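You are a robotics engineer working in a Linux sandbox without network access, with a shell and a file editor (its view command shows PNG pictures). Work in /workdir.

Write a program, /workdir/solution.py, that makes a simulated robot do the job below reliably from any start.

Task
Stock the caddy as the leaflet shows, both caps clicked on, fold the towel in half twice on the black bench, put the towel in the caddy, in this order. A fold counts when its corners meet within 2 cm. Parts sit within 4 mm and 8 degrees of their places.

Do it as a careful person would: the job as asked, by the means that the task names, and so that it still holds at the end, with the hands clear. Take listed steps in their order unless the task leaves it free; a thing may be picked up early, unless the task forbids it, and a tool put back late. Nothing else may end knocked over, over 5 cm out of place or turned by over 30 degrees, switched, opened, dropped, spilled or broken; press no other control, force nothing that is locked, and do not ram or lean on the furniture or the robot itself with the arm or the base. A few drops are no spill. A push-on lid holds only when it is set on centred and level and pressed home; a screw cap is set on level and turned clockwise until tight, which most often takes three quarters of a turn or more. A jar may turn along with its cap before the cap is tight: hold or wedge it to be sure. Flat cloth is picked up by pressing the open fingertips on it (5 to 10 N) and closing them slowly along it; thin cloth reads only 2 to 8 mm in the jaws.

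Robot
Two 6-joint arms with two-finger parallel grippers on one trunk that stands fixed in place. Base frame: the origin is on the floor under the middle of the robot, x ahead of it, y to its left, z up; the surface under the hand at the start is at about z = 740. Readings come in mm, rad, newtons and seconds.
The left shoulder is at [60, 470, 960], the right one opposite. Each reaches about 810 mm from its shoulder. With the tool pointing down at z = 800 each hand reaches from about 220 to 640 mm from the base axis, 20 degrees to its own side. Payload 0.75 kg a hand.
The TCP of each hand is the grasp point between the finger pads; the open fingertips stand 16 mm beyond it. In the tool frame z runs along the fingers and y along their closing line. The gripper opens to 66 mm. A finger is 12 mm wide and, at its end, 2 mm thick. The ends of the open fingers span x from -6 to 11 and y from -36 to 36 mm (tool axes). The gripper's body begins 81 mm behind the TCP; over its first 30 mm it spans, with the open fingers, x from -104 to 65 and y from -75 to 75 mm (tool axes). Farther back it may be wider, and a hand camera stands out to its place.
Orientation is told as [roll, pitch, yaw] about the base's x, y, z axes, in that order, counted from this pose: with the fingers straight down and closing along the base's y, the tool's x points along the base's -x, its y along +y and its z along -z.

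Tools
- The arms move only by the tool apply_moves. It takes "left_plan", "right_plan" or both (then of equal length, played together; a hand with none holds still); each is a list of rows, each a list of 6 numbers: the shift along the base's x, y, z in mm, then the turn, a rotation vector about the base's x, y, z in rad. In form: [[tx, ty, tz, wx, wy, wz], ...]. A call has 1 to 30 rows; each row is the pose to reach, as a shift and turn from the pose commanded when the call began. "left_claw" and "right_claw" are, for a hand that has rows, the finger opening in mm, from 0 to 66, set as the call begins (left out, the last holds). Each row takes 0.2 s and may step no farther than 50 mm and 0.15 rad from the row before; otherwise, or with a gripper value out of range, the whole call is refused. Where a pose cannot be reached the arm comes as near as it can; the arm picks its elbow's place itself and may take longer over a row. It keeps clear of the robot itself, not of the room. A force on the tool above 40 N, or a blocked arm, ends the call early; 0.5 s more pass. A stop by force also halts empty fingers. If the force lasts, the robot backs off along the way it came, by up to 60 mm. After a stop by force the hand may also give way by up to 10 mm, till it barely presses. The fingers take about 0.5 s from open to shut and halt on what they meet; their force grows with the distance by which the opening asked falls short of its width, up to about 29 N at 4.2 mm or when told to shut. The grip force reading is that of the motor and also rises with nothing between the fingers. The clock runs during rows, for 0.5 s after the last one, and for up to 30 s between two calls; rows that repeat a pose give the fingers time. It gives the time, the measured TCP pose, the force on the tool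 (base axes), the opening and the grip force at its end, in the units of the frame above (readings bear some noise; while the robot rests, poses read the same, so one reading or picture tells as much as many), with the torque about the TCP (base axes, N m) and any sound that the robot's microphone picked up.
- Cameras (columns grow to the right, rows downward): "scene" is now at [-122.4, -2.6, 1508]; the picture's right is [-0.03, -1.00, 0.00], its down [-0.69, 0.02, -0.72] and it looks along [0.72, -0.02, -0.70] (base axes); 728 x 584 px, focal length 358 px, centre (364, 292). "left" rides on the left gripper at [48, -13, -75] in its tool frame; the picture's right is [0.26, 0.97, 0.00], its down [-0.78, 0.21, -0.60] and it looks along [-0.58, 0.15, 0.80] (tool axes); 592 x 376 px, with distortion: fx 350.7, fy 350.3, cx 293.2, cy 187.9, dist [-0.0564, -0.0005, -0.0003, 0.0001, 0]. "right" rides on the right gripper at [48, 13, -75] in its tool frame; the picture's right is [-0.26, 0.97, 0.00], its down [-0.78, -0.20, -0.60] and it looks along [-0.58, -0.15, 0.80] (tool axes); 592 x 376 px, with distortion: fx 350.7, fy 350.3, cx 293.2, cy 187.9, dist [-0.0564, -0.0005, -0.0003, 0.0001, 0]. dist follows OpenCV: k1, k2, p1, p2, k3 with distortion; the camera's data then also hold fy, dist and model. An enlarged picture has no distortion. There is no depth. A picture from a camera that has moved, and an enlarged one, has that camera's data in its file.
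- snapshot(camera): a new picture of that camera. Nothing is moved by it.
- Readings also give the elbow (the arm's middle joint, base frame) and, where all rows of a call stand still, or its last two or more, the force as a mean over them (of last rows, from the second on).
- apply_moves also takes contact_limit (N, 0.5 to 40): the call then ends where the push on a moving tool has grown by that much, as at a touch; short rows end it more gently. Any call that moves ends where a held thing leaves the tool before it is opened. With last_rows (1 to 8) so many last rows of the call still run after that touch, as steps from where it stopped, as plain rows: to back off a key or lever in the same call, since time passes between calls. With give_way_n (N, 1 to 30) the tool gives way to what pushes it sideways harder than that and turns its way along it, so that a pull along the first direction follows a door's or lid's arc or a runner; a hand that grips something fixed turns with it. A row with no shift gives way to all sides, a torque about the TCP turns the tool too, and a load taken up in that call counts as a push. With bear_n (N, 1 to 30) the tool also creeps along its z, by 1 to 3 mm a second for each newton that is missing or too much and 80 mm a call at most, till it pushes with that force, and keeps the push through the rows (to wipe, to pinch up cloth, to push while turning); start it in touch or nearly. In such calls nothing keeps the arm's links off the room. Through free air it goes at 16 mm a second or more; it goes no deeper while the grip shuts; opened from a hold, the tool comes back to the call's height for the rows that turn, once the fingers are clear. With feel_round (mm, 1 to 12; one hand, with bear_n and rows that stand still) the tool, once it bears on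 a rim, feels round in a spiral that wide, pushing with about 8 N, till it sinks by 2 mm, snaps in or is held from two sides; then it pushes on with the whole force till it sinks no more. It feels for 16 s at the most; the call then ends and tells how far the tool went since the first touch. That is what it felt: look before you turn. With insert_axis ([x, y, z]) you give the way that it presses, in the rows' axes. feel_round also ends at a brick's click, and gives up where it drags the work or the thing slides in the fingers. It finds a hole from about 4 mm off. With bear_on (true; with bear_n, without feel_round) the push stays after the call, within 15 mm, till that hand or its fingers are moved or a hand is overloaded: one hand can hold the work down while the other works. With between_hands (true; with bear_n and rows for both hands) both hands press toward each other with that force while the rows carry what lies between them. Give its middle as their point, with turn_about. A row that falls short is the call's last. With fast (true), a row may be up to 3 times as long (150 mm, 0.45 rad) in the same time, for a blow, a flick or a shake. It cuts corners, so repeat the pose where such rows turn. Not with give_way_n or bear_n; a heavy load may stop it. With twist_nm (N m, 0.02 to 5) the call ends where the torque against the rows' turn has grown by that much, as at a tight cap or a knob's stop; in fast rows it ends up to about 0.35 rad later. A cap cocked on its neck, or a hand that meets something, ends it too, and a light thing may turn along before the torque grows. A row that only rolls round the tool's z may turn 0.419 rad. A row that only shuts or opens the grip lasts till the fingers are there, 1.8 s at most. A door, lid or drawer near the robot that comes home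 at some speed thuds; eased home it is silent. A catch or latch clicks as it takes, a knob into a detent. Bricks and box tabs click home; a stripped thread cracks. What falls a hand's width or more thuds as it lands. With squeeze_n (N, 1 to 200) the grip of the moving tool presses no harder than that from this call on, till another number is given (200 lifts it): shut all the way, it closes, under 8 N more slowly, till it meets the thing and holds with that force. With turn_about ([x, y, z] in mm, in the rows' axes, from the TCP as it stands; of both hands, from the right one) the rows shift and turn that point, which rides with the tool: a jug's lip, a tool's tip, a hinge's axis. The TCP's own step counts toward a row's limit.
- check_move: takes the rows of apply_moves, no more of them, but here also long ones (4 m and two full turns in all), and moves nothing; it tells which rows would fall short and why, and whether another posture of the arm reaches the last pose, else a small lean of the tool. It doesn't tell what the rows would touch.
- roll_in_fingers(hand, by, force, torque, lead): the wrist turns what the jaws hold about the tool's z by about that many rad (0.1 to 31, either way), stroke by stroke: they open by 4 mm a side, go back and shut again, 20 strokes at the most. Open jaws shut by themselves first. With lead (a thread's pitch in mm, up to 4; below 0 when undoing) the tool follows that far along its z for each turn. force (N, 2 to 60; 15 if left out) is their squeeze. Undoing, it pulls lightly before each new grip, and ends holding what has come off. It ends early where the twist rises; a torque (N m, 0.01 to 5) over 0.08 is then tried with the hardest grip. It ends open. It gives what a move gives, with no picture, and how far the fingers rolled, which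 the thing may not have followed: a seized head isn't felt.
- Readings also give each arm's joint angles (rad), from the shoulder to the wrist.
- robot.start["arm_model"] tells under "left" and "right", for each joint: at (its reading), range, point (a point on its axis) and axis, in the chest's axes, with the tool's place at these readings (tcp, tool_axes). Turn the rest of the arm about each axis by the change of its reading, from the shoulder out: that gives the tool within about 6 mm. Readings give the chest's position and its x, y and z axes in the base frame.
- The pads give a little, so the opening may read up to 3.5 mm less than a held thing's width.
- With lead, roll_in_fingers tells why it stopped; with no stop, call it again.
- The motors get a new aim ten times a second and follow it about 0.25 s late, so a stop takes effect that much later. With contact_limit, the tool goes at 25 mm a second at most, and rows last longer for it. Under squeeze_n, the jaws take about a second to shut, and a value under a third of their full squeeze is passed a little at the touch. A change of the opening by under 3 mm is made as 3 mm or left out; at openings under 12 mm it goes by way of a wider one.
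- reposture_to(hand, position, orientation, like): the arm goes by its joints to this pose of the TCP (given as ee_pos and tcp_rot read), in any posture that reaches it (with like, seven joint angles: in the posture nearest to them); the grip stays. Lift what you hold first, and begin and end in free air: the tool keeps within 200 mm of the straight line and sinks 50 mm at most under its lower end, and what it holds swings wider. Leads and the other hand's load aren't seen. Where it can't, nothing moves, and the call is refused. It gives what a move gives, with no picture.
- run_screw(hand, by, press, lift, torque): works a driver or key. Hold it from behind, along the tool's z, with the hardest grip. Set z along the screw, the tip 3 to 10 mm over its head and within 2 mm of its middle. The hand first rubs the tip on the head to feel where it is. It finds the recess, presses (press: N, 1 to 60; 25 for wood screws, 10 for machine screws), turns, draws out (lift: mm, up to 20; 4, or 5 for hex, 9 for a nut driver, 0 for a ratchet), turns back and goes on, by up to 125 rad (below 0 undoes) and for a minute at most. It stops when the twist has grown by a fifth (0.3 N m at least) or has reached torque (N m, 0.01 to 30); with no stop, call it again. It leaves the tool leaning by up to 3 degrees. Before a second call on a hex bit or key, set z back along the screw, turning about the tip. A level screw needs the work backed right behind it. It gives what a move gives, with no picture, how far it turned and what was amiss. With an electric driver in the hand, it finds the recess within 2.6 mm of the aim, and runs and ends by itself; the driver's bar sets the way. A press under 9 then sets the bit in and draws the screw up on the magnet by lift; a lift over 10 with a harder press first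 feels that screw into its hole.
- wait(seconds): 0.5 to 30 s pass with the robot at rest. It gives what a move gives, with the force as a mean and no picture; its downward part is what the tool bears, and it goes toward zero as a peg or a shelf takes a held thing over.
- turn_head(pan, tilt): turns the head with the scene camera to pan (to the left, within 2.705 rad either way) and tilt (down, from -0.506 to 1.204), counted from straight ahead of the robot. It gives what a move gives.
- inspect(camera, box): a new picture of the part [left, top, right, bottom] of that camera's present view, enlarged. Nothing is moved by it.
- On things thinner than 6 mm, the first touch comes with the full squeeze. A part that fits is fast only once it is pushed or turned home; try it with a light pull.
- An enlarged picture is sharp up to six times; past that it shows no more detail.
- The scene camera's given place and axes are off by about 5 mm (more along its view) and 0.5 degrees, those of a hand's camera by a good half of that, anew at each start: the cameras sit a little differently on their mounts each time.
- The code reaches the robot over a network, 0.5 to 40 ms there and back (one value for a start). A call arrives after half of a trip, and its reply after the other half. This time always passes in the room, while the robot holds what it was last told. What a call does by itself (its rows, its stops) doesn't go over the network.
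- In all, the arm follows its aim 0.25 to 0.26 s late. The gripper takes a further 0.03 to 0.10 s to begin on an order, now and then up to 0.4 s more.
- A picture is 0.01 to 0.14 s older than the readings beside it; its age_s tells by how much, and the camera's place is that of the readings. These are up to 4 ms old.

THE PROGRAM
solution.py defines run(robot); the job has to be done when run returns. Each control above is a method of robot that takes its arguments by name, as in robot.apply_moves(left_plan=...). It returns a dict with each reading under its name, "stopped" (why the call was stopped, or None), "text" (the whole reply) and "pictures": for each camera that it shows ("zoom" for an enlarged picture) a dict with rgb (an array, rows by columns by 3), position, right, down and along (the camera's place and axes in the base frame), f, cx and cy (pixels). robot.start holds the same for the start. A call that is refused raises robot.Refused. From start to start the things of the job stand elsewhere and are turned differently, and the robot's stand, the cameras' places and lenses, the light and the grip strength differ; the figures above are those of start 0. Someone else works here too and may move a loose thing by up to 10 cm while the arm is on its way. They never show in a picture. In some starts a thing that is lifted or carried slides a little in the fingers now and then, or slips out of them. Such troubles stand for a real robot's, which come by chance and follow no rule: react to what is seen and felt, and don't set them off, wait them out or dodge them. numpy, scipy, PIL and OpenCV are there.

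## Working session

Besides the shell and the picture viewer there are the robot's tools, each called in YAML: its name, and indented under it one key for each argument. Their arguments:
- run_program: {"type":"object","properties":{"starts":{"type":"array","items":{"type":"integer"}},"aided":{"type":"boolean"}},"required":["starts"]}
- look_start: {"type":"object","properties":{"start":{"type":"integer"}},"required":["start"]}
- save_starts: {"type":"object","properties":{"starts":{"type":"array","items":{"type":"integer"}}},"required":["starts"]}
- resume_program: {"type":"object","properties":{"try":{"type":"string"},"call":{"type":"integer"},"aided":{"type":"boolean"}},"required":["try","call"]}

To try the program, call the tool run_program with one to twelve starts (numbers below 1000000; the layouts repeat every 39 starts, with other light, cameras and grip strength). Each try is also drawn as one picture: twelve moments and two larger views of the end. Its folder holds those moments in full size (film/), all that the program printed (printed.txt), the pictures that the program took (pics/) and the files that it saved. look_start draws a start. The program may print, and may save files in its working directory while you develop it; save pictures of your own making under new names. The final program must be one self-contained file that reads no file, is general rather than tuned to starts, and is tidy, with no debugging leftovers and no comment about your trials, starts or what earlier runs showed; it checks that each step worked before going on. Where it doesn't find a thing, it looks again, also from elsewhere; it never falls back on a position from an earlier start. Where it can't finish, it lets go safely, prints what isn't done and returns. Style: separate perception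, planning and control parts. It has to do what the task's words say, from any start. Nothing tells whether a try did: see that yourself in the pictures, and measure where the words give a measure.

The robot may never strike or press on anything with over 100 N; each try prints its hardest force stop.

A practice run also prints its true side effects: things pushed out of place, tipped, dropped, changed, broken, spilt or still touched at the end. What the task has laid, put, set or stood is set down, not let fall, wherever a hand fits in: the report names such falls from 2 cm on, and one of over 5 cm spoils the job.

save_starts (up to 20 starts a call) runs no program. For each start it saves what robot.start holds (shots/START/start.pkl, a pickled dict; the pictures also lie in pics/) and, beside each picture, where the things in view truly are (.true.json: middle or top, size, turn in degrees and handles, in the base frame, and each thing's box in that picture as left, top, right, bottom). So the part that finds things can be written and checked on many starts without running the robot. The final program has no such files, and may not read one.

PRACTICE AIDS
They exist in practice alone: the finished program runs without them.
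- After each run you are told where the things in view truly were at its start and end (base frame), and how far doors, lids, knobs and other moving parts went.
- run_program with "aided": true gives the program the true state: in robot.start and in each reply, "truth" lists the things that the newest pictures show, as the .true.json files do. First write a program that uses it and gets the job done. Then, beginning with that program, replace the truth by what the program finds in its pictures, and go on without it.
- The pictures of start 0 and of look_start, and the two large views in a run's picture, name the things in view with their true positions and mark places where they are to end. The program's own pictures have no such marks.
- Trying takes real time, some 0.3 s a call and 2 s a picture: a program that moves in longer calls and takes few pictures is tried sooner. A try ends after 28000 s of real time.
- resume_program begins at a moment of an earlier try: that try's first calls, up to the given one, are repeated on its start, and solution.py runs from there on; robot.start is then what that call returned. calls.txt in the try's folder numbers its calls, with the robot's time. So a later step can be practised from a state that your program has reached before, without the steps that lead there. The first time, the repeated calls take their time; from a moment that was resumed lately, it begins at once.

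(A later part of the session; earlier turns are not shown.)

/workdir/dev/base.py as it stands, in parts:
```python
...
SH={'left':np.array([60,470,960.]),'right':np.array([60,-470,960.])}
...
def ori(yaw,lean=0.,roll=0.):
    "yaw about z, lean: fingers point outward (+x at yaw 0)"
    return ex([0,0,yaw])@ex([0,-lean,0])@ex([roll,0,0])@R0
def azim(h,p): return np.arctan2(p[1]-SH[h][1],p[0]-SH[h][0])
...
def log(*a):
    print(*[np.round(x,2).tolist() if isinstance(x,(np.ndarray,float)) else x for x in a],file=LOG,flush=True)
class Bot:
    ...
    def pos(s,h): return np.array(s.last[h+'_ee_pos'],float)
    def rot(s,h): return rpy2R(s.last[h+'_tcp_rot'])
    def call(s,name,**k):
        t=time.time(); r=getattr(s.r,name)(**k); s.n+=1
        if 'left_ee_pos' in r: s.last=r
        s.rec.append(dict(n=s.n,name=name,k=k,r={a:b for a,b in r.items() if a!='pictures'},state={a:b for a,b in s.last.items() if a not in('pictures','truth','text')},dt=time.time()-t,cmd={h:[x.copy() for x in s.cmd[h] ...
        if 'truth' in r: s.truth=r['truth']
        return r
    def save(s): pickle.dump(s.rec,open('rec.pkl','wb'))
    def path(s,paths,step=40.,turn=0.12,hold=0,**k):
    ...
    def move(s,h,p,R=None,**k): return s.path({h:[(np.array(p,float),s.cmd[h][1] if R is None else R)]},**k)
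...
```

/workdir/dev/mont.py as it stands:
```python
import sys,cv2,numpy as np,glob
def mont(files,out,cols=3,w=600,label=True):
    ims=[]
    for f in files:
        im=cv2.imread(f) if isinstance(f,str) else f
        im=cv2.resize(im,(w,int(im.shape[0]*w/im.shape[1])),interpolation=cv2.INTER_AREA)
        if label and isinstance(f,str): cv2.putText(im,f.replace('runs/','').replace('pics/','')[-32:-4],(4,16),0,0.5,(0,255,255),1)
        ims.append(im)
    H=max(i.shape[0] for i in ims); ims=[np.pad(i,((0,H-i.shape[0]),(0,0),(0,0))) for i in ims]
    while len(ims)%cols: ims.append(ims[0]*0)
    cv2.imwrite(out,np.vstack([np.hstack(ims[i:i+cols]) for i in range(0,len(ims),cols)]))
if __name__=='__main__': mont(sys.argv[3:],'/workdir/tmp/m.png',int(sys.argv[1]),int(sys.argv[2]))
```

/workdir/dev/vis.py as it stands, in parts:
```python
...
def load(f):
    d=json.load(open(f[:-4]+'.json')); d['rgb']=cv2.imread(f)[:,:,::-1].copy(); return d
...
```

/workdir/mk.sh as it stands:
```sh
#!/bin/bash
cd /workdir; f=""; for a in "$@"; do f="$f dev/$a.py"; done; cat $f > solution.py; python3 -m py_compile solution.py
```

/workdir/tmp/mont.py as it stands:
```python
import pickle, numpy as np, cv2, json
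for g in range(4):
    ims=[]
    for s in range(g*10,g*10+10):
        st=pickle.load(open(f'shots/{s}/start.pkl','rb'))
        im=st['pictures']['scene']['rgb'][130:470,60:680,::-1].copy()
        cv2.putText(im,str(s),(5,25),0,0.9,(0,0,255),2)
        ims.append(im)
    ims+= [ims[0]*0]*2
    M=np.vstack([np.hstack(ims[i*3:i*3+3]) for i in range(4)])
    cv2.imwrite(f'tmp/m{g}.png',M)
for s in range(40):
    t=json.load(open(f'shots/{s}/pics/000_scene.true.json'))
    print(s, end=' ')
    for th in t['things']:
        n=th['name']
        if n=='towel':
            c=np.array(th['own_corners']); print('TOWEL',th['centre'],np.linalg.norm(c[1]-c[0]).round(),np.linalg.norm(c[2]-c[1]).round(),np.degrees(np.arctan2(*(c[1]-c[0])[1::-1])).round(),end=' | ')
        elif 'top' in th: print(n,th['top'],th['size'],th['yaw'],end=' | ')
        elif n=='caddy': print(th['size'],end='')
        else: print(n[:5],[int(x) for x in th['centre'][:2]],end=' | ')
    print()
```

run_program:
  starts: [14]
  aided: true

```text
start 14: the program ran to its end; ended at 32 s after 29 calls; force stops 0; side effects: none; picture: runs/007_start14/film.png
truly, at the start (base frame, mm): round brush middle [488.0, 400.0, 768.0], turned -170.0 degrees; red tape roll middle [432.0, 273.0, 749.0], turned -108.0 degrees; blue tape roll middle [345.0, 325.0, 749.0], turned -36.0 degrees; waste bag roll middle [616.0, 442.0, 770.0], turned 18.0 degrees; peg cap middle [678.0, 197.0, 748.0], turned 102.0 degrees; peg cap middle [422.0, 397.0, 748.0], turned -113.0 degrees; towel middle [401.0, -3.0, 743.0], its own corners [[248.0, 205.0, 743.0], [251.0, -197.0, 743.0], [548.0, -205.0, 743.0], [545.0, 197.0, 743.0]], 100% lying open; black bench top [564.0, -30.0, 740.0], turned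 0.0 degrees; caddy top [410.0, -375.0, 744.0], turned -90.0 degrees; caddy middle [448.0, -375.0, 790.0], turned -90.0 degrees
truly, at the end (base frame, mm): round brush middle [488.0, 400.0, 768.0], turned -170.0 degrees; red tape roll middle [432.0, 273.0, 749.0], turned -108.0 degrees; blue tape roll middle [345.0, 325.0, 749.0], turned -36.0 degrees; waste bag roll middle [616.0, 442.0, 770.0], turned 18.0 degrees; peg cap middle [678.0, 197.0, 748.0], turned 102.0 degrees; peg cap middle [422.0, 397.0, 748.0], turned -113.0 degrees; towel middle [314.0, 7.0, 748.0], its own corners [[254.0, 212.0, 743.0], [262.0, -189.0, 743.0], [305.0, -180.0, 755.0], [295.0, 199.0, 754.0]], 43% lying open; black bench top [564.0, -30.0, 740.0], turned 0.0 degrees; caddy top [410.0, -375.0, 744.0], turned -90.0 degrees; caddy middle [448.0, -375.0, 790.0], turned -90.0 degrees
```

```bash
cd /workdir; R=$(ls -d runs/*|tail -1); cat $R/log.txt | cut -c1-330; python3 dev/mont.py 4 450 $(ls $R/pics/*.png | grep -v -e 000_ -e scene)
```

```text
1 right t 1.6 cmd [350.0, -300.0, 950.0] err [-0.1, 3.1, 1.7] [0.29, 0.4, -0.12] F [6.9, 4.3, 0.4] op 65.9 0.1 []
1 left t 1.6 cmd [350.0, 300.0, 950.0] err [-0.2, -1.1, 0.7] [-0.0, 0.4, 0.11] F [6.9, -3.8, 0.7] op 65.9 0.1 []
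TOWEL {'name': 'towel', 'centre': [401.0, -3.0, 743.0], 'corners': [[545.0, 197.0, 743.0], [248.0, 205.0, 743.0], [251.0, -197.0, 743.0], [548.0, -205.0, 743.0]], 'top_z': 746.0, 'own_corners': [[248.0, 205.0, 743.0], [251.0, -197.0, 743.0], [548.0, -205.0, 743.0], [545.0, 197.0, 743.0]], 'lies_open': 1.0}
3 left t 3.5 cmd [533.0, 169.0, 788.0] err [-3.4, 8.6, -2.4] [-0.29, 0.17, 0.12] F [-10.8, 7.3, 1.4] op 35.9 0.1 []
3 right t 3.5 cmd [536.0, -177.0, 788.0] err [-6.3, -5.6, -1.9] [0.4, 0.69, -0.0] F [-10.6, -7.1, 0.7] op 35.9 0.0 []
4 left t 4.2 cmd [536.4, 160.4, 775.4] err [-3.1, 7.4, -2.2] [-0.29, 0.17, 0.0] F [-11.6, 7.9, 1.5] op 35.9 0.1 []
4 right t 4.2 cmd [542.3, -171.4, 774.9] err [-5.3, -5.6, -1.8] [0.4, 0.57, -0.0] F [-11.7, -8.7, 1.4] op 35.9 0.0 []
5 left t 6.6 cmd [536.4, 160.4, 775.4] err [1.0, 4.7, -16.0] [-0.57, -0.23, -0.0] F [-10.5, 6.8, 9.0] op 35.9 0.0 []
7 left t 13.7 cmd [537.4, 165.1, 759.4] err [1.1, -2.2, 0.0] [-0.92, -0.52, -0.0] F [-5.7, 4.8, 9.6] op 7.3 3.2 []
9 right t 16.1 cmd [542.3, -171.4, 774.9] err [-2.4, -2.7, -15.6] [0.74, 0.0, -0.0] F [-10.7, -7.6, 9.9] op 35.9 0.1 []
11 right t 19.4 cmd [539.9, -174.1, 759.3] err [0.6, 5.2, 0.1] [1.09, -0.8, 0.41] F [-1.1, -0.5, 9.1] op 3.5 32.3 []
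14 left t 21.1 cmd [528.6, 162.2, 799.4] err [-8.0, -1.8, -20.9] [0.0, 1.03, -0.52] F [10.0, -8.2, -3.6] op 4.1 33.3 []
14 right t 21.1 cmd [530.5, -168.9, 799.4] err [-7.2, 0.0, -22.7] [0.17, 1.09, 0.51] F [11.7, 10.4, -3.1] op 3.5 32.1 []
18 left t 24.3 cmd [356.25, 171.89, 863.41] err [-3.75, -5.09, -9.51] [-0.16, 0.0, -0.85] F [6.1, -10.2, -2.3] op 4.1 32.9 []
18 right t 24.3 cmd [358.87, -168.97, 863.41] err [-2.77, 2.07, -9.51] [0.49, 0.29, 0.95] F [5.7, 9.5, -3.1] op 3.5 32.3 []
TOWEL {'name': 'towel', 'centre': [346.0, 3.0, 769.0], 'corners': [[388.0, 201.0, 761.0], [259.0, 209.0, 743.0], [261.0, -193.0, 743.0], [411.0, -199.0, 746.0]], 'top_z': 846.0, 'own_corners': [[259.0, 209.0, 743.0], [261.0, -193.0, 743.0], [375.0, -166.0, 842.0], [370.0, 177.0, 827.0]], 'lies_open': 0.5}
21 left t 26.5 cmd [260.0, 177.0, 773.0] err [3.6, -6.6, 23.9] [-1.41, 1.67, -1.26] F [1.8, -4.0, 2.7] op 4.1 33.3 ["left hand out of reach, approached as far as the arm can: row 8 (row 8: the arm would meet the robot's body; short by 9.0 mm and 0.017 rad)", "right hand out of reach, approached as far as the arm can: row 8 (row 
21 right t 26.5 cmd [263.0, -169.0, 773.0] err [5.3, 2.6, 21.6] [1.26, 1.44, 1.24] F [1.5, 4.9, 3.4] op 3.5 32.1 ["left hand out of reach, approached as far as the arm can: row 8 (row 8: the arm would meet the robot's body; short by 9.0 mm and 0.017 rad)", "right hand out of reach, approached as far as the arm can: row 8 (row 8:
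TOWEL {'name': 'towel', 'centre': [312.0, 6.0, 752.0], 'corners': [[363.0, 203.0, 743.0], [254.0, 211.0, 743.0], [262.0, -191.0, 743.0], [393.0, -193.0, 745.0]], 'top_z': 792.0, 'own_corners': [[254.0, 211.0, 743.0], [262.0, -191.0, 743.0], [289.0, -163.0, 786.0], [286.0, 179.0, 773.0]], 'lies_open': 0.43}
26 left t 29.1 cmd [260.0, 177.0, 773.0] err [2.4, -2.7, 21.8] [-0.81, 1.84, -0.71] F [-0.1, -0.7, 2.9] op 30.0 0.1 []
26 right t 29.1 cmd [263.0, -169.0, 773.0] err [3.4, 4.8, 21.1] [1.4, 1.56, 1.95] F [-0.6, -1.2, -1.0] op 30.2 0.1 []
27 left t 31.5 cmd [330.0, 420.0, 950.0] err [0.7, -2.4, 17.5] [-0.8, 2.12, 0.13] F [-5.6, 1.2, -2.9] op 30.0 0.1 []
27 right t 31.5 cmd [330.0, -420.0, 950.0] err [-0.2, -1.0, 13.7] [0.81, 1.77, -0.3] F [-5.4, -1.2, -2.0] op 30.2 0.1 []
TOWEL {'name': 'towel', 'centre': [314.0, 7.0, 748.0], 'corners': [[363.0, 203.0, 743.0], [254.0, 212.0, 743.0], [262.0, -189.0, 743.0], [393.0, -191.0, 745.0]], 'top_z': 766.0, 'own_corners': [[254.0, 212.0, 743.0], [262.0, -189.0, 743.0], [305.0, -180.0, 755.0], [295.0, 199.0, 754.0]], 'lies_open': 0.43}
```

View /workdir/tmp/m.png

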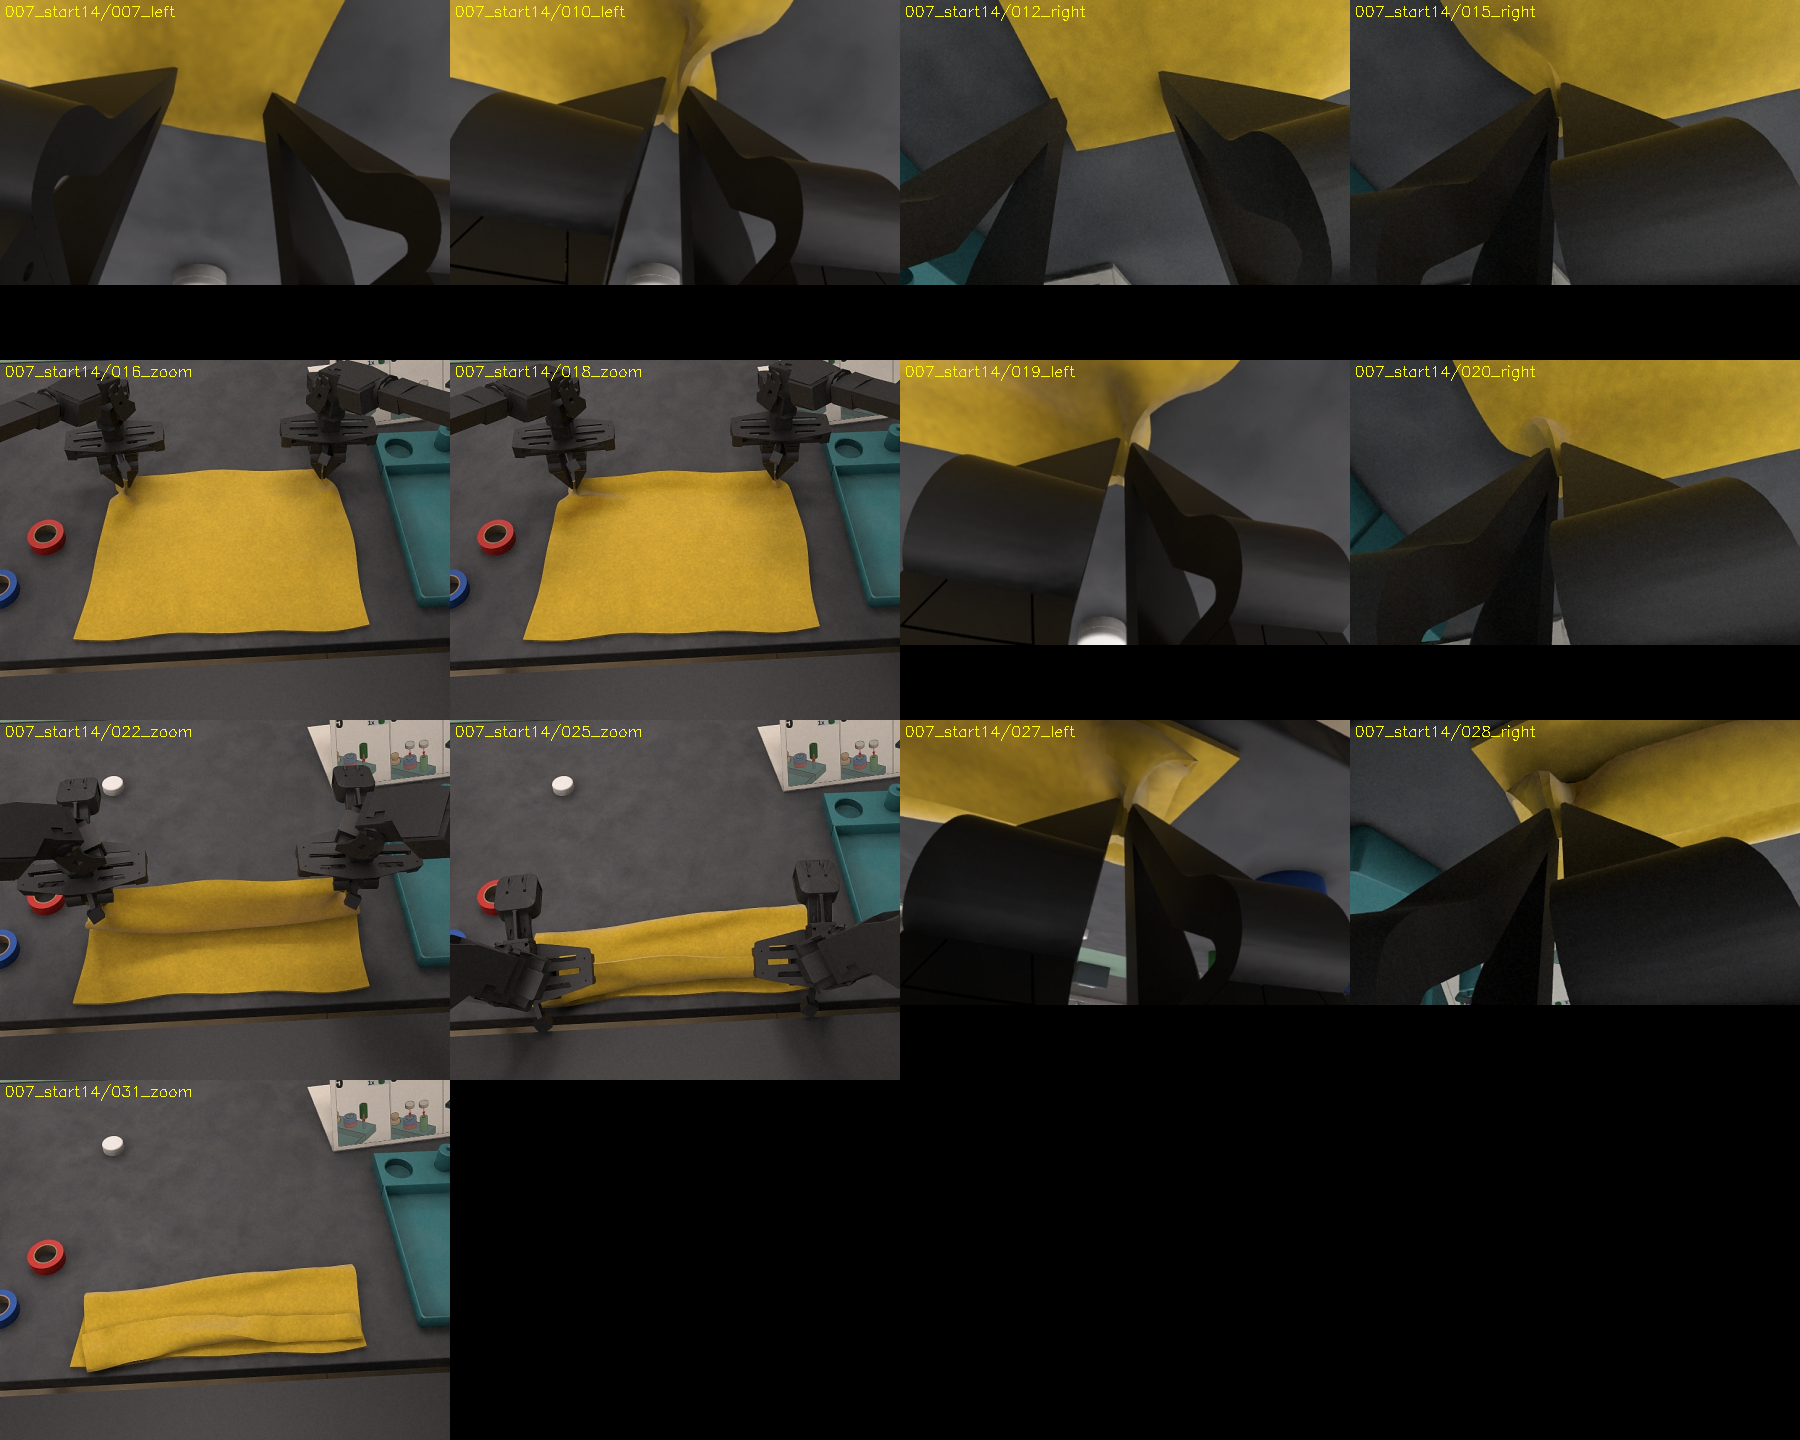

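```bash
cd /workdir; cat > dev/kin.py <<'E'
import numpy as np, pickle
from scipy.spatial.transform import Rotation as Rot
def ex(w): return Rot.from_rotvec(w).as_matrix()
def rv(R): return Rot.from_matrix(R).as_rotvec()
J6=[0,1,3,4,5,6]
class Kin:
    def __init__(s,start,h):
        m=start['arm_model'][h]; o=np.array(start['chest position']); A=np.array(start['chest axes']).T
        s.at=np.array(m['at'])[J6]; s.pt=np.array(m['point'])[J6]@A.T+o; s.ax=np.array(m['axis'])[J6]@A.T; s.ax/=np.linalg.norm(s.ax,axis=1)[:,None]
        s.tcp=A@m['tcp']+o; s.R=A@Rot.from_matrix(np.array(m['tool_axes']).T).as_matrix(); s.range=np.array(m['range'])[J6]
    def fk(s,q):
        R=np.eye(3); t=np.zeros(3); P=[];A=[]
        for i in range(6):
            P.append(R@s.pt[i]+t); A.append(R@s.ax[i]); E=ex(s.ax[i]*(q[i]-s.at[i]))
            t=t+R@(s.pt[i]-E@s.pt[i]); R=R@E
        p=R@s.tcp+t; P=np.array(P); A=np.array(A)
        return p,R@s.R,np.vstack([np.cross(A,p-P).T,A.T]),P
    def ik(s,p,R,q):
        q=np.array(q,float)
        for i in range(30):
            p1,R1,J,_=s.fk(q); e=np.r_[p-p1,200*rv(R@R1.T)]; J[3:]*=200
            if abs(e).max()<.01: break
            d=np.linalg.solve(J.T@J+4*np.eye(6),J.T@e); q+=d*min(1,.4/abs(d).max())
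        return q
E
cat > tmp/t.py <<'E'
import sys; sys.path.insert(0,'dev')
from kin import *
np.set_printoptions(precision=1,suppress=True,linewidth=200)
R0=np.diag([-1.,1,-1])
for s in (0,1):
    st=pickle.load(open(f'shots/{s}/start.pkl','rb')); K=Kin(st,'right')
    rec=pickle.load(open(f'runs/006_start{s}/rec.pkl','rb')); qp=np.array(st['right_joint angles'])[J6]
    if s==0: print(K.pt,np.linalg.norm(np.diff(np.vstack([K.pt,K.tcp]),axis=0),axis=1))
    for r in rec[:45 if s==0 else 24]:
        if r['name']!='apply_moves': continue
        q=np.array(r['r']['right_joint angles'])[J6]; p,R,J,P=K.fk(q); qc=K.ik(*r['cmd']['right'],q)
        print(r['n'],'fkerr',p-r['r']['right_ee_pos'],'dq',(q-qp)*1000,'lag',(q-qc)*1000,'r',np.hypot(*(p-P[1])[:2]).round()); qp=q
E
python3 tmp/t.py
```

```text
[[  60.1 -469.9  912. ]
 [  60.1 -469.9  960. ]
 [ 154.9 -384.6 1238. ]
 [ 301.4 -252.7 1204.1]
 [ 374.7 -186.8 1187.2]
 [ 372.9 -188.2 1082.5]] [ 48.  305.9 200.  100.  104.7  95. ]
1 fkerr [0.3 0.1 0. ] dq [-736. -614.  560.   10.   32. -738.] lag [ -2.7   4.5 -25.2  12.1  18.2  -8.8] r 243.0
4 fkerr [ 0.4 -0.3  0.1] dq [ 254.  434. -305.   -2. -121.  251.] lag [ -6.9 -20.6  12.3   9.9  13.9 -16. ] r 366.0
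5 fkerr [ 0.4 -0.3 -0.4] dq [  2.  25. -14.  -8. -21.  14.] lag [-11.4 -16.6  12.   13.3   6.5 -18.4] r 374.0
6 fkerr [ 0.1  0.3 -0.3] dq [ 7.  3. -5. -4.  7.  5.] lag [ -8.7 -10.7   6.   12.2   6.7 -16.4] r 374.0
8 fkerr [-0.1  0.7 -0.1] dq [-31. 176. -75.  12. -94. -33.] lag [  1.4 -17.4  22.2   9.9   2.8   0.3] r 414.0
9 fkerr [ 0.2 -0.2  0.1] dq [ -2.  20. -28.  -7.  -3.  -5.] lag [ -0.5 -15.6  17.2  12.3   2.2  -4.8] r 422.0
10 fkerr [ 0.4 -0.1  0.2] dq [ 0.  3. -4. -3.  3. -2.] lag [ -0.6 -11.3   9.5  12.6   2.7 -13. ] r 423.0
12 fkerr [ 0.1  0.3 -0.6] dq [ -25.  168. -158.   12.   -2.  -25.] lag [ -1.6 -14.7  23.3  11.9  -2.1  -7.7] r 464.0
13 fkerr [ 0.1  0.1 -0.3] dq [  0.  14. -18.  -7.  -3.   0.] lag [ -3.5 -16.6  28.7  16.2  -5.5 -15.3] r 469.0
14 fkerr [-0.1  0.2 -0.2] dq [  0.   5. -14.  -3.   7.   6.] lag [ -5.2 -13.6  21.   18.4  -4.1 -15.7] r 472.0
16 fkerr [ 0.5 -0.2  0. ] dq [ -10.  139. -162.    3.   30.  -11.] lag [  4.3 -12.3  27.1   5.  -10.2   3.2] r 504.0
17 fkerr [ 0.5 -0.3  0.7] dq [ -7.  21. -46.   2.  24.  -8.] lag [ 2.3 -6.  12.3 11.   1.6 -0.9] r 511.0
18 fkerr [-0.2  0.4 -0.4] dq [  0.   2.  11.  -4. -19.  -2.] lag [ 0.5  5.8  4.9 13.5 -2.8 -8.7] r 511.0
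20 fkerr [ 0.3 -0.7 -0.1] dq [ -2.  18. -28.  -5. -70.   0.] lag [-1.1 -8.6 27.2 17.6 -2.8 -9.5] r 532.0
21 fkerr [ 0.4 -0.5  0.2] dq [  0.  12. -35. -21.   2.   5.] lag [ -1.1  -7.2  22.4  15.3  -5.4 -14.6] r 540.0
22 fkerr [ 0.2 -0.5 -0.3] dq [ 0.  1.  0.  0. -2.  2.] lag [ -1.4  -3.2  15.9  12.8  -8.7 -17.1] r 541.0
24 fkerr [ 0.1  0.1 -0.3] dq [  14. -158.  278.  -50. -333.   45.] lag [ -5.9  19.9  -1.2  18.7   5.2 -18.4] r 536.0
25 fkerr [ 0.3  0.6 -0.1] dq [  2. -18.  10. -14. -13.  18.] lag [ -9.6  19.2  10.8  22.2  -5.  -19.5] r 537.0
26 fkerr [ 0.5 -0.4  0.8] dq [ 3. -7.  0. -4.  2.  1.] lag [-11.3  12.3  22.   22.3 -11.2 -20. ] r 537.0
28 fkerr [0.3 0.2 0. ] dq [ 107.  101.  -16.   58.  -78. -120.] lag [ -7.1  -9.1  30.3  23.4 -10.5 -17.3] r 548.0
29 fkerr [ 0.  -0.1 -0.4] dq [  5.   9. -29. -19.   8.   3.] lag [ -8.8 -11.   34.2  26.3 -14.2 -30.2] r 555.0
30 fkerr [0.4 0.6 0.2] dq [ 2.  4. -9. -7.  2. 16.] lag [ -8.8  -8.9  28.7  23.8 -17.5 -27.5] r 557.0
32 fkerr [ 0.1  0.1 -0. ] dq [-265. -100.  108.   52.   12.  -94.] lag [ -3.   23.8   1.4  18.9  -7.2 -11.9] r 530.0
33 fkerr [ 0.   0.4 -0.4] dq [  0. -24.   0. -12.  13.   0.] lag [ -5.7  21.7   5.7  23.9  -3.5 -21.7] r 529.0
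34 fkerr [0.4 0.1 0.2] dq [ 0.  0. -2. -7.  1.  3.] lag [ -9.7  20.1   6.3  24.8   2.  -32.6] r 529.0
36 fkerr [0.4 0.1 0.2] dq [303. -16. -31. -53. 323. 716.] lag [  1.  -16.   44.   -4.7 -23.1  -4.9] r 478.0
37 fkerr [-0.1  0.  -0.3] dq [  0.  17. -56.   7.  32.   5.] lag [  1.6 -16.   34.2  -1.  -13.9  -7. ] r 487.0
38 fkerr [-0.   0.1 -0.4] dq [ 0.  0.  0. -1. -9.  5.] lag [  2.6 -15.1  21.4  -0.2 -13.8  -1.4] r 489.0
40 fkerr [ 0.4  0.5 -0. ] dq [ -230.   -61.   135.   131.   -65. -1185.] lag [-0.6 17.9 -4.8 17.   5.2 -6.1] r 464.0
41 fkerr [-0.  -0.3 -0.5] dq [ -2. -15.   1.  -7.   2.  -3.] lag [ -4.   19.9  -7.7  26.4  14.  -14.6] r 464.0
42 fkerr [ 0.3 -0.4 -0. ] dq [ 0. -2.  0. -9. -5.  2.] lag [ -5.8  19.9 -11.9  26.9  16.6 -23.8] r 465.0
44 fkerr [-0.  -0.6 -0. ] dq [ 403.  222. -370. -152.  225. 1747.] lag [ -1.4 -13.   25.6 -10.4  -5.4  -3.7] r 516.0
45 fkerr [0.2 0.1 0.1] dq [  4.  19. -36.   2.  12.  12.] lag [  2.1  -7.   15.3 -18.6   0.3   3.6] r 522.0
1 fkerr [ 0.4 -0.6 -0.2] dq [-888. -541.  597.   10.  -79. -883.] lag [ -7.3  -2.  -13.6   9.9  14.2  -6.5] r 240.0
4 fkerr [-0.1 -0.2 -0.6] dq [ 342.  140.   16.    2. -155.  335.] lag [-15.4 -15.4   1.6  11.6  13.5 -21.5] r 273.0
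5 fkerr [ 0.  -0.1  0.2] dq [ 11.  17.  -2.  -7. -17.  21.] lag [-18.9 -15.3   0.5  16.1  10.3 -21.5] r 278.0
6 fkerr [ 0.1  0.1 -0.2] dq [ 5.  2.  0. -5. -2.  0.] lag [-18.1 -11.    0.   16.    4.8 -20. ] r 278.0
8 fkerr [-0.2  0.1  0.1] dq [ -58.  190.  -38.   10. -143.  -61.] lag [ -4.5 -20.1  13.    9.7  13.7  -8.6] r 318.0
9 fkerr [ 0.1 -0.3 -0.5] dq [ -2.  20.  -9.   0. -23.  -2.] lag [-10.8 -18.2  15.2  18.7   6.7 -18.9] r 325.0
10 fkerr [0.3 0.5 0. ] dq [  4.   5.  -9. -13.   9.  11.] lag [-12.2 -14.3   9.7  15.3   7.3 -17.5] r 326.0
12 fkerr [-0.2 -0.5 -0. ] dq [ -35.  169. -112.   10.  -51.  -40.] lag [  1.9 -15.1  17.9   6.7   2.8  -0.2] r 366.0
13 fkerr [0.4 0.3 0.1] dq [ -5.  18. -24.   0.   0.  -7.] lag [ -0.6 -11.3  10.7  14.3   5.7  -8.3] r 374.0
14 fkerr [-0.3  0.3 -0.3] dq [ 0.  1.  0. -5. -5.  0.] lag [ -3.9  -7.4   5.   15.7   5.1 -14.8] r 375.0
16 fkerr [-0.2  0.1 -0. ] dq [-21. 117. -98.  14.  -7. -27.] lag [  0.7 -22.2  33.7  15.7  -3.9  -9.4] r 402.0
17 fkerr [-0.3 -0.5  0.3] dq [ -2.  26. -38.  -9.   2.   0.] lag [ -0.7 -18.3  29.5  21.6  -6.3 -18.9] r 413.0
18 fkerr [ 0.  -0.1  0.2] dq [ 0.  0. -2. -9.  8. 11.] lag [ -1.1 -13.6  22.5  19.8  -1.8 -16.8] r 412.0
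20 fkerr [ 0.1 -0.3  0.1] dq [ -3.   7.  -7. -10. -96.  -2.] lag [  1.3 -18.8  29.9  14.9  -6.1  -9. ] r 433.0
21 fkerr [-0.3 -0.4 -0.3] dq [ -6.  20. -31.  -7.   9.   0.] lag [ -2.7 -16.9  27.9  22.2  -1.8 -18.6] r 440.0
22 fkerr [ 0.1 -0.4 -0.2] dq [ 0.  3. -2. -7.  0.  4.] lag [ -6.4 -12.2  22.8  22.8   2.1 -22.5] r 441.0
24 fkerr [-0.5  0.5 -0.5] dq [  25. -141.  194.  -87. -277.   85.] lag [ -9.1  11.8  -2.   23.3   7.7 -25.5] r 439.0
```

```bash
cd /workdir; cat > dev/e4.py <<'E'
def R2rpy(R): return Rot.from_matrix(R@R0).as_euler('xyz').tolist()
def sync(b,h,p,R):
    b.cmd[h]=[np.array(p,float),R]
    r=b.call('reposture_to',hand=h,position=[float(x) for x in p],orientation=R2rpy(R),like=b.last[h+'_joint angles'])
    log('sync',r['time_s'],b.pos(h)-p,np.degrees(rv(b.rot(h)@R.T)),r['stopped'])
def run(robot):
    b=Bot(robot); h='right'
    sync(b,h,[400,-330,950],ori(0))
    p0=np.array([600,-375,880.]); R=ori(0.15,0.3)
    b.move(h,p0,R)
    for ax in range(3):
        for d in [2,4,6,8,10,8,6,4,2,0,-2,-4,-6,-8,-10,-6,-2,0]:
            p=p0.copy(); p[ax]+=d; b.move(h,p,R)
    b.move(h,p0,R,hold=10)
    b.call('wait',seconds=5); log(b.pos(h)-p0)
    sync(b,h,p0,R)
    rng=np.random.default_rng(0)
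    for i in range(30):
        p=np.array([rng.uniform(300,620),rng.uniform(-420,-100),rng.uniform(860,960)]); 
        d=np.hypot(*(p-SH[h])[:2]); l=max(rng.uniform(-.2,.5),(d-560)/200)
        b.move(h,p,ori(azim(h,p)+rng.uniform(-.5,.5),l))
    sync(b,h,[300,-470,1000],ori(0))
    h='left'
    sync(b,h,[350,300,900],ori(0))
    t=time.time()
    for yaw in (0,-.8,-1.57,1.57):
      for lean in (-.3,0,.3):
        out=[]
        for x in (200,220,240,260,280,300):
            for y in (200,):
                p=np.array([x,y,757.]); R=ori(yaw,lean)
                w=rv(R@b.cmd[h][1].T); d=p-b.cmd[h][0]
                r=b.call('check_move',left_plan=[[d[0],d[1],0,*w],[*d,*w]])
                out.append(r['text'][r['text'].find('short by')+9:][:5] if 'short' in r['text'] else 'ok')
        log(yaw,lean,out)
    log(r['text'],time.time()-t)
    b.save()
E
./mk.sh base e4
```

```text
(no output)
```

run_program:
  starts: [0]

```text
start 0: the program ran to its end; ended at 105 s after 163 calls; force stops 0; side effects: none; picture: runs/008_start0/film.png
truly, at the start (base frame, mm): round brush middle [511.0, 266.0, 768.0], turned -21.0 degrees; red tape roll middle [463.0, 371.0, 749.0], turned 154.0 degrees; blue tape roll middle [693.0, 206.0, 749.0], turned 159.0 degrees; waste bag roll middle [708.0, 277.0, 770.0], turned 23.0 degrees; peg cap middle [420.0, 268.0, 748.0], turned 67.0 degrees; peg cap middle [341.0, 217.0, 748.0], turned -77.0 degrees; towel middle [488.0, -34.0, 743.0], its own corners [[324.0, 166.0, 743.0], [346.0, -235.0, 743.0], [643.0, -228.0, 743.0], [621.0, 173.0, 743.0]], 100% lying open; black bench top [614.0, -30.0, 740.0], turned 0.0 degrees; caddy top [460.0, -375.0, 744.0], turned -90.0 degrees; caddy middle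 [498.0, -375.0, 790.0], turned -90.0 degrees
truly, at the end (base frame, mm): round brush middle [511.0, 266.0, 768.0], turned -21.0 degrees; red tape roll middle [463.0, 371.0, 749.0], turned 154.0 degrees; blue tape roll middle [693.0, 206.0, 749.0], turned 159.0 degrees; waste bag roll middle [708.0, 277.0, 770.0], turned 23.0 degrees; peg cap middle [420.0, 268.0, 748.0], turned 67.0 degrees; peg cap middle [341.0, 217.0, 748.0], turned -77.0 degrees; towel middle [488.0, -34.0, 743.0], its own corners [[324.0, 166.0, 743.0], [346.0, -235.0, 743.0], [643.0, -228.0, 743.0], [621.0, 173.0, 743.0]], 100% lying open; black bench top [614.0, -30.0, 740.0], turned 0.0 degrees; caddy top [460.0, -375.0, 744.0], turned -90.0 degrees; caddy middle [498.0, -375.0, 790.0], turned -90.0 degrees
```

```bash
cd /workdir; R=$(ls -d runs/*|tail -1); grep -v right $R/log.txt; cat > tmp/t.py <<E
import sys; sys.path.insert(0,'dev')
from kin import *
np.set_printoptions(precision=1,suppress=True,linewidth=200)
st=pickle.load(open(f'shots/0/start.pkl','rb')); K=Kin(st,'right')
rec=pickle.load(open('$R/rec.pkl','rb')); qp=np.array(st['right_joint angles'])[J6]
for r in rec[:90]:
    if r['name']!='apply_moves': continue
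    q=np.array(r['r']['right_joint angles'])[J6]; p,R,J,P=K.fk(q); qc=K.ik(*r['cmd']['right'],q)
    if r['n']<22 or 39<r['n']<52 or r['n']>55: print(r['n'],np.array(r['r']['right_ee_pos'])-[600,-375,880] if r['n']<58 else np.hypot(*(p-P[1])[:2]).round(),'dq',((q-qp)*1000).round().astype(int),'lag',((q-qc)*1000).round().astype(int))
    qp=q
E
python3 tmp/t.py
```

```text
sync 1.1 [-1.0, 0.5, -9.1] [-0.63, 1.38, -0.39] None
[-6.2, -2.0, -15.9]
sync 51.1 [-6.1, -1.9, -15.8] [-0.19, 2.0, -0.14] None
sync 101.7 [-0.2, 1.8, -3.4] [-0.01, 0.97, 0.69] None
sync 103.9 [0.0, 0.8, -1.7] [0.17, 0.63, 0.11] None
0 -0.3 ['ok', 'ok', 'ok', 'ok', 'ok', 'ok']
0 0 ['44.0 ', '12.0 ', '6.0 m', 'ok', 'ok', 'ok']
0 0.3 ['70.0 ', '44.0 ', '31.0 ', '27.0 ', 'ok', 'ok']
-0.8 -0.3 ['98.0 ', '52.0 ', 'ok', 'ok', 'ok', 'ok']
-0.8 0 ['98.0 ', '68.0 ', '5.0 m', 'ok', 'ok', 'ok']
-0.8 0.3 ['100.0', '76.0 ', '50.0 ', 'ok', 'ok', 'ok']
-1.57 -0.3 ['96.0 ', '78.0 ', '13.0 ', 'ok', 'ok', 'ok']
-1.57 0 ['96.0 ', '77.0 ', '4.0 m', 'ok', 'ok', 'ok']
-1.57 0.3 ['97.0 ', '80.0 ', '13.0 ', 'ok', 'ok', 'ok']
1.57 -0.3 ['96.0 ', '78.0 ', '12.0 ', 'ok', 'ok', 'ok']
1.57 0 ['96.0 ', '75.0 ', '4.0 m', 'ok', 'ok', 'ok']
1.57 0.3 ['97.0 ', '78.0 ', '13.0 ', 'ok', 'ok', 'ok']
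every row is in reach 7.89
2 [ -3.5  -0.3 -11. ] dq [-555  351 -125  -12 -513 -690] lag [ 1 22 -6  0 16  7]
3 [ -1.4   0.3 -10.8] dq [ 0  5 -7  1 -1 -1] lag [ 2 21 -2  1 11  7]
4 [  0.3   0.5 -10.7] dq [ 0  3 -7  0  1  0] lag [ 2 17  3  1  7  7]
5 [  1.4   0.8 -10.6] dq [ 0  4 -9  0  4  0] lag [ 3 14  5  0  6  8]
6 [  2.7   0.9 -10.4] dq [ 0  5 -9  0  5 -2] lag [ 4 13  8  0  6  7]
7 [  4.5   1.2 -10.4] dq [  0   7 -10   2   4  -2] lag [ 5 13 10  2  4  6]
8 [  5.4   1.3 -10.7] dq [ 0  0 -2  0 -2  0] lag [ 4 20 -4  2  8  5]
9 [  3.4   1.  -13.6] dq [-2  0 10  0 -5  0] lag [ 1 26 -6  2  8  4]
10 [  0.4   0.3 -17.4] dq [ 0  0 13  0 -6  0] lag [ 0 33 -4  3  7  3]
11 [ -2.4   0.  -20.3] dq [ 0 -3 15  0 -7  0] lag [ 0 37 -1  3  5  3]
12 [ -3.8  -0.4 -19.5] dq [ 0 -7 11  0 -3  0] lag [-1 36 -1  3  6  2]
13 [ -5.7  -0.6 -19.5] dq [ 0 -6  9  0 -5  0] lag [-2 36 -3  4  6  1]
14 [ -8.   -1.1 -19.5] dq [ 0 -5 12  0 -4  0] lag [-2 38 -2  4  7  0]
15 [ -9.8  -1.4 -19.8] dq [ 0 -7 12  0 -7  0] lag [-3 37 -1  4  5 -1]
16 [-12.4  -1.8 -20.8] dq [ 0 -7 16  0 -9  0] lag [-4 36  4  5  0 -2]
17 [-13.9  -2.3 -19.9] dq [ 0 -7  8 -2 -3  0] lag [-5 36  1  3  2 -3]
18 [-12.5  -1.9 -17.3] dq [ 2  0 -8  0  7  0] lag [-1 23 15  2  0 -1]
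19 [ -7.5  -1.  -11. ] dq [ -2   0 -21   2  10   0] lag [-2 10 16  4  0  1]
20 [ -6.3  -0.5 -11. ] dq [  0   5 -11   0   4   0] lag [-1  9 16  3 -1  2]
21 [ -6.2  -0.5 -11. ] dq [ 2  0  0 -2  2  0] lag [-3  8 18  3  0 -3]
40 [ -5.8  -2.4 -12.5] dq [0 0 0 0 7 0] lag [-4 21 14  3 -1  0]
41 [ -7.1  -2.6 -12.7] dq [0 0 0 0 7 0] lag [-4 24 17  3  1  0]
42 [ -7.9  -2.8 -12.7] dq [0 0 0 0 4 0] lag [-4 26 20  3 -1  0]
43 [ -8.   -2.6 -11.7] dq [ 2  0 -5  0  7  0] lag [-2 29 18  3  1  0]
44 [ -7.6  -2.5 -11.4] dq [ 0  0  0  0 -2  0] lag [-2 26 15  3  4  0]
45 [ -6.4  -2.4 -10.9] dq [ 0  0  0  0 -5  0] lag [-2 24 12  3  5  0]
46 [ -5.   -2.2 -10.5] dq [ 0 -1  0  0 -7  0] lag [-2 20  9  3  3  0]
47 [ -4.3  -1.9 -10.2] dq [ 0  0  0  0 -5  0] lag [-2 18  7  3  3  0]
48 [ -3.1  -1.8 -10.3] dq [ 0  1  0  0 -6  0] lag [-2 16  4  3  2  0]
49 [ -2.6  -1.7 -10.5] dq [ 0  0  2  0 -3  0] lag [-2 13  3  3  5  0]
50 [ -3.3  -1.9 -11.9] dq [ 0  0  5  0 -7  0] lag [-2 11  6  3  3 -1]
51 [ -2.7  -1.4 -12.1] dq [ 0  0  0  0 -5  0] lag [-2  8  3  3  3 -1]
56 [ -7.3  -2.4 -17.4] dq [0 0 0 0 9 0] lag [-2 22 18  3 -1  0]
57 [ -6.8  -2.3 -16.8] dq [ 0  0 -2  0  2  0] lag [-2 22 16  3  1  0]
60 459.0 dq [ 143   33  -47  -45  474 -300] lag [-3  6 19  3 -6  6]
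61 579.0 dq [  76  160 -523  131   35 -197] lag [-9  0 32 -2  1  4]
62 500.0 dq [-274  -61  108 -116  290  248] lag [  4  22  33   1 -18   0]
63 435.0 dq [ 711 -349  661   40 -494  284] lag [ -3  19  13   4   4 -11]
64 264.0 dq [-503 -707  814   37 -363 -220] lag [ 9 20 -4 -8  5 17]
65 509.0 dq [ 442  730 -988   11  241  -29] lag [-6 -2 34 -1 -3  4]
66 490.0 dq [-407   12  265  -37 -323  141] lag [ 4  3  3  1  7 -4]
67 396.0 dq [ 227 -434  398 -145  -84  318] lag [ 5 28 -3 -2  6 11]
68 443.0 dq [-236  389 -501  124  508 -157] lag [  5   3  29  -3 -12   8]
69 536.0 dq [-111  469 -806  -24  478 -431] lag [ 1 15 18  2 -8 11]
70 508.0 dq [  0 -85 104  52  49 459] lag [ 1 41 -1 -4 -4 -8]
71 346.0 dq [ 336 -658 1025   -5 -499  279] lag [-4 23  4 -2 -2 -5]
72 386.0 dq [-256   89  136  -77 -471 -152] lag [ 1  9 -8  8 14  3]
73 465.0 dq [ -70  209 -630   38  576  126] lag [-1  6 11 -1  4 -8]
74 555.0 dq [ 408  117   70   21 -597 -395] lag [-5  9 16 -2  2  6]
75 452.0 dq [ -59 -380  387  -33   -2   65] lag [ 8 35 -7 -1  0  0]
76 520.0 dq [-180  314 -342   -9  140   42] lag [ 0  9 18  1 -2 -9]
77 547.0 dq [ 105  403 -876   34  869 -335] lag [ -6   6  31   1 -12   4]
78 642.0 dq [   4  110  143  256 -665 -402] lag [ 8  9 11 -6  1  9]
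79 554.0 dq [-409 -454  536  -58  -93  164] lag [ 0 39  3  4 -4 -8]
80 416.0 dq [ 248 -445  684 -389 -281  887] lag [  3  34 -18   2  11   0]
81 450.0 dq [  77  436 -747  164  891 -630] lag [-4  1 24  0 -5 10]
82 439.0 dq [-290   -7   93  -10  -67  -19] lag [ 2 17  4 -2  2  9]
83 523.0 dq [ 630   44  202 -217 -747  895] lag [ 9  4 28  4  0  7]
84 395.0 dq [-256 -440  300  199  271 -367] lag [14 17 10 -6 -5 14]
85 455.0 dq [ 275  452 -438   86  279  -97] lag [ 4  3 21 -2 -5 14]
86 480.0 dq [-298 -152   86  -73 -208   36] lag [ 1 30 12 -3  1 -3]
87 483.0 dq [ 220 -106  286  -72 -457    0] lag [ 1 36 -3 -2  9  3]
88 476.0 dq [-208  258 -587  129  866 -148] lag [  1  -1  29  -4 -11   8]
89 530.0 dq [-414   81 -132   23 -121 -435] lag [-2  9 11 -3  9  8]
```

```bash
cd /workdir
cat > tmp/t.py <<E
import sys; sys.path.insert(0,'dev')
from kin import *
import matplotlib; matplotlib.use('Agg'); import matplotlib.pyplot as plt
E
python3 tmp/t.py 2>&1 | tail -1; cat > tmp/t.py <<E
import sys; sys.path.insert(0,'dev')
from kin import *
np.set_printoptions(precision=2,suppress=True,linewidth=200)
st=pickle.load(open(f'shots/0/start.pkl','rb')); K=Kin(st,'right')
rec=pickle.load(open('runs/008_start0/rec.pkl','rb')); qp=np.array(st['right_joint angles'])[J6]
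X=[];T=[];DQ=[];G=[]
for r in rec[:90]:
    if r['name']!='apply_moves': continue
    q=np.array(r['r']['right_joint angles'])[J6]; p,R,J,P=K.fk(q); qc=K.ik(*r['cmd']['right'],q)
    q=K.ik(np.array(r['r']['right_ee_pos']),Rot.from_euler('xyz',r['r']['right_tcp_rot']).as_matrix()@np.diag([-1.,1,-1]),q)
    tau=J.T@np.r_[np.array(r['r']['right_force'])/1000,r['r']['right_ft_torque']]
    g=np.array([[ (np.cross(K.fk(q)[2][3:,j],c-P[j])[2] if k>=j else 0) for k,c in ((1,P[2]),(4,P[4]),(5,p))] for j in range(6)])/1000
    X.append((q-qc)*1000);T.append(tau);DQ.append((q-qp)*1000);G.append(g); qp=q
X,T,DQ,G=map(np.array,(X,T,DQ,G))
for j in range(6):
    A=np.c_[T[:,j],G[:,j],np.ones(len(T))]; c=np.linalg.lstsq(A.T@A+1e-3*np.eye(5),A.T@X[:,j])[0]
    print(j,c,'res',np.std(A@c-X[:,j]).round(2),'tau + ',np.percentile(T[DQ[:,j]>3,j],[10,50,90]),'tau -',np.percentile(T[DQ[:,j]<-3,j],[10,50,90]))
for i in list(range(20))+list(range(37,50)): print(i,T[i],DQ[i].round())
E
python3 tmp/t.py
```

```text
ModuleNotFoundError: No module named 'matplotlib'
0 [ 4.56  0.    0.    0.   -0.1 ] res 3.81 tau +  [-0.52 -0.08  0.2 ] tau - [-0.24  0.2   0.42]
1 [  0.8   17.23  89.32 -84.59  19.36] res 10.0 tau +  [-1.31  0.65  1.43] tau - [-0.38  0.03  0.5 ]
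2 [   2.93    0.   -256.08   59.03  -42.83] res 6.86 tau +  [-2.99 -2.14 -0.  ] tau - [2.39 2.74 3.35]
3 [ -7.18  -0.     3.9  -30.34   1.39] res 2.56 tau +  [-0.06  0.04  0.16] tau - [-0.1   0.02  0.18]
4 [ -0.59  -0.    -0.   -95.07  -2.72] res 4.75 tau +  [0.19 1.73 2.45] tau - [-2.09 -0.63  1.11]
5 [58.15  0.    0.    0.44  2.08] res 3.73 tau +  [-0.1  -0.07 -0.04] tau - [0.05 0.09 0.12]
0 [0.15 0.52 2.62 0.09 1.78 0.09] [-556.  350. -124.  -12. -513. -692.]
1 [0.08 1.2  3.32 0.09 2.   0.09] [ 0.  4. -7.  0. -2.  2.]
2 [0.08 0.43 2.74 0.05 1.79 0.05] [ -0.   5. -10.   0.   5.  -0.]
3 [0.18 0.1  2.53 0.09 1.77 0.06] [ 0.  2. -4.  1. -0. -2.]
4 [0.47 0.48 3.02 0.21 2.01 0.11] [ -0.   5. -10.   0.   7.  -0.]
5 [0.35 0.65 3.1  0.13 2.02 0.05] [ -0.   6. -11.   1.   5.  -3.]
6 [ 0.49 -0.9  -0.82  0.18 -0.24  0.06] [ 0.  1. -0. -1. -5.  1.]
7 [ 0.26 -0.27 -1.93  0.09 -1.24  0.07] [-0. -0.  9.  1. -4. -1.]
8 [ 0.17 -0.1  -2.71  0.08 -1.88  0.07] [-0.  0. 12.  0. -3. -1.]
9 [-0.15  0.16 -2.97 -0.03 -2.12  0.02] [ 0. -3. 15. -0. -8.  2.]
10 [ 0.46 -0.06 -2.99  0.13 -2.1   0.02] [-0. -7. 10. -0. -5. -0.]
11 [ 0.19  0.37 -2.52  0.06 -1.88 -0.01] [ 0. -6. 11. -0. -5.  0.]
12 [-0.45  0.45 -2.75 -0.1  -2.07 -0.01] [-0. -8. 13.  0. -6. -0.]
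13 [-0.39  0.26 -2.62 -0.15 -1.88 -0.04] [ 0. -4.  8.  0. -2.  0.]
14 [ 0.04  0.07 -3.11 -0.04 -2.14 -0.06] [  0.  -8.  18.  -0. -12.   0.]
15 [-0.01 -0.38 -3.09 -0.06 -2.   -0.06] [-0. -6.  8.  0. -2. -1.]
16 [-0.25  1.41  2.36 -0.1   1.15 -0.06] [ 0. -1. -6. -0.  4.  0.]
17 [-0.28  0.33  2.72 -0.06  1.78  0.02] [  0.   2. -24.  -0.  12.   0.]
18 [0.12 0.4  2.75 0.06 1.8  0.01] [ 1.  4. -7. -0.  3.  1.]
19 [-0.06  0.64  2.88 -0.03  1.8  -0.07] [-0.  0. -1.  0.  0. -0.]
37 [-0.59  0.3   0.22 -0.23 -0.01 -0.05] [ 1. -0.  0. -0.  2.  1.]
38 [ 0.17  1.02  1.49  0.01  0.69 -0.06] [-0. -0.  1.  0.  4. -0.]
39 [-0.54  1.4   1.43 -0.19  0.51 -0.06] [ 0. -0. -0. -1.  8.  1.]
40 [-0.2   2.07  1.96 -0.1   0.65 -0.08] [-1. -1.  1.  2.  3. -1.]
41 [0.04 2.2  2.04 0.03 0.68 0.02] [ 0. -0. -3. -0.  6.  0.]
42 [-0.24  1.18  0.89 -0.1   0.3  -0.04] [ 0. -0. -0. -0. -1.  0.]
43 [-0.3   0.32 -0.45 -0.1  -0.35 -0.06] [-0.  0. -2. -0. -4. -0.]
44 [-0.08 -0.27 -0.88 -0.04 -0.48 -0.04] [-0.  0. -0. -0. -7.  0.]
45 [ 0.66 -1.05 -1.13  0.18 -0.39 -0.02] [ 0. -1.  1. -0. -5.  1.]
46 [-0.1  -0.86 -1.4  -0.03 -0.64 -0.01] [-0.  2. -2. -0. -4. -0.]
47 [-0.05 -1.23 -1.71 -0.01 -0.75 -0.04] [ 0.  0.  1. -0. -4.  0.]
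48 [-0.72 -1.52 -1.72 -0.2  -0.63  0.02] [-0. -0.  6.  0. -5. -0.]
49 [ 0.2  -1.7  -1.25  0.03 -0.28 -0.02] [ 1. -0.  2. -1. -7.  1.]
```

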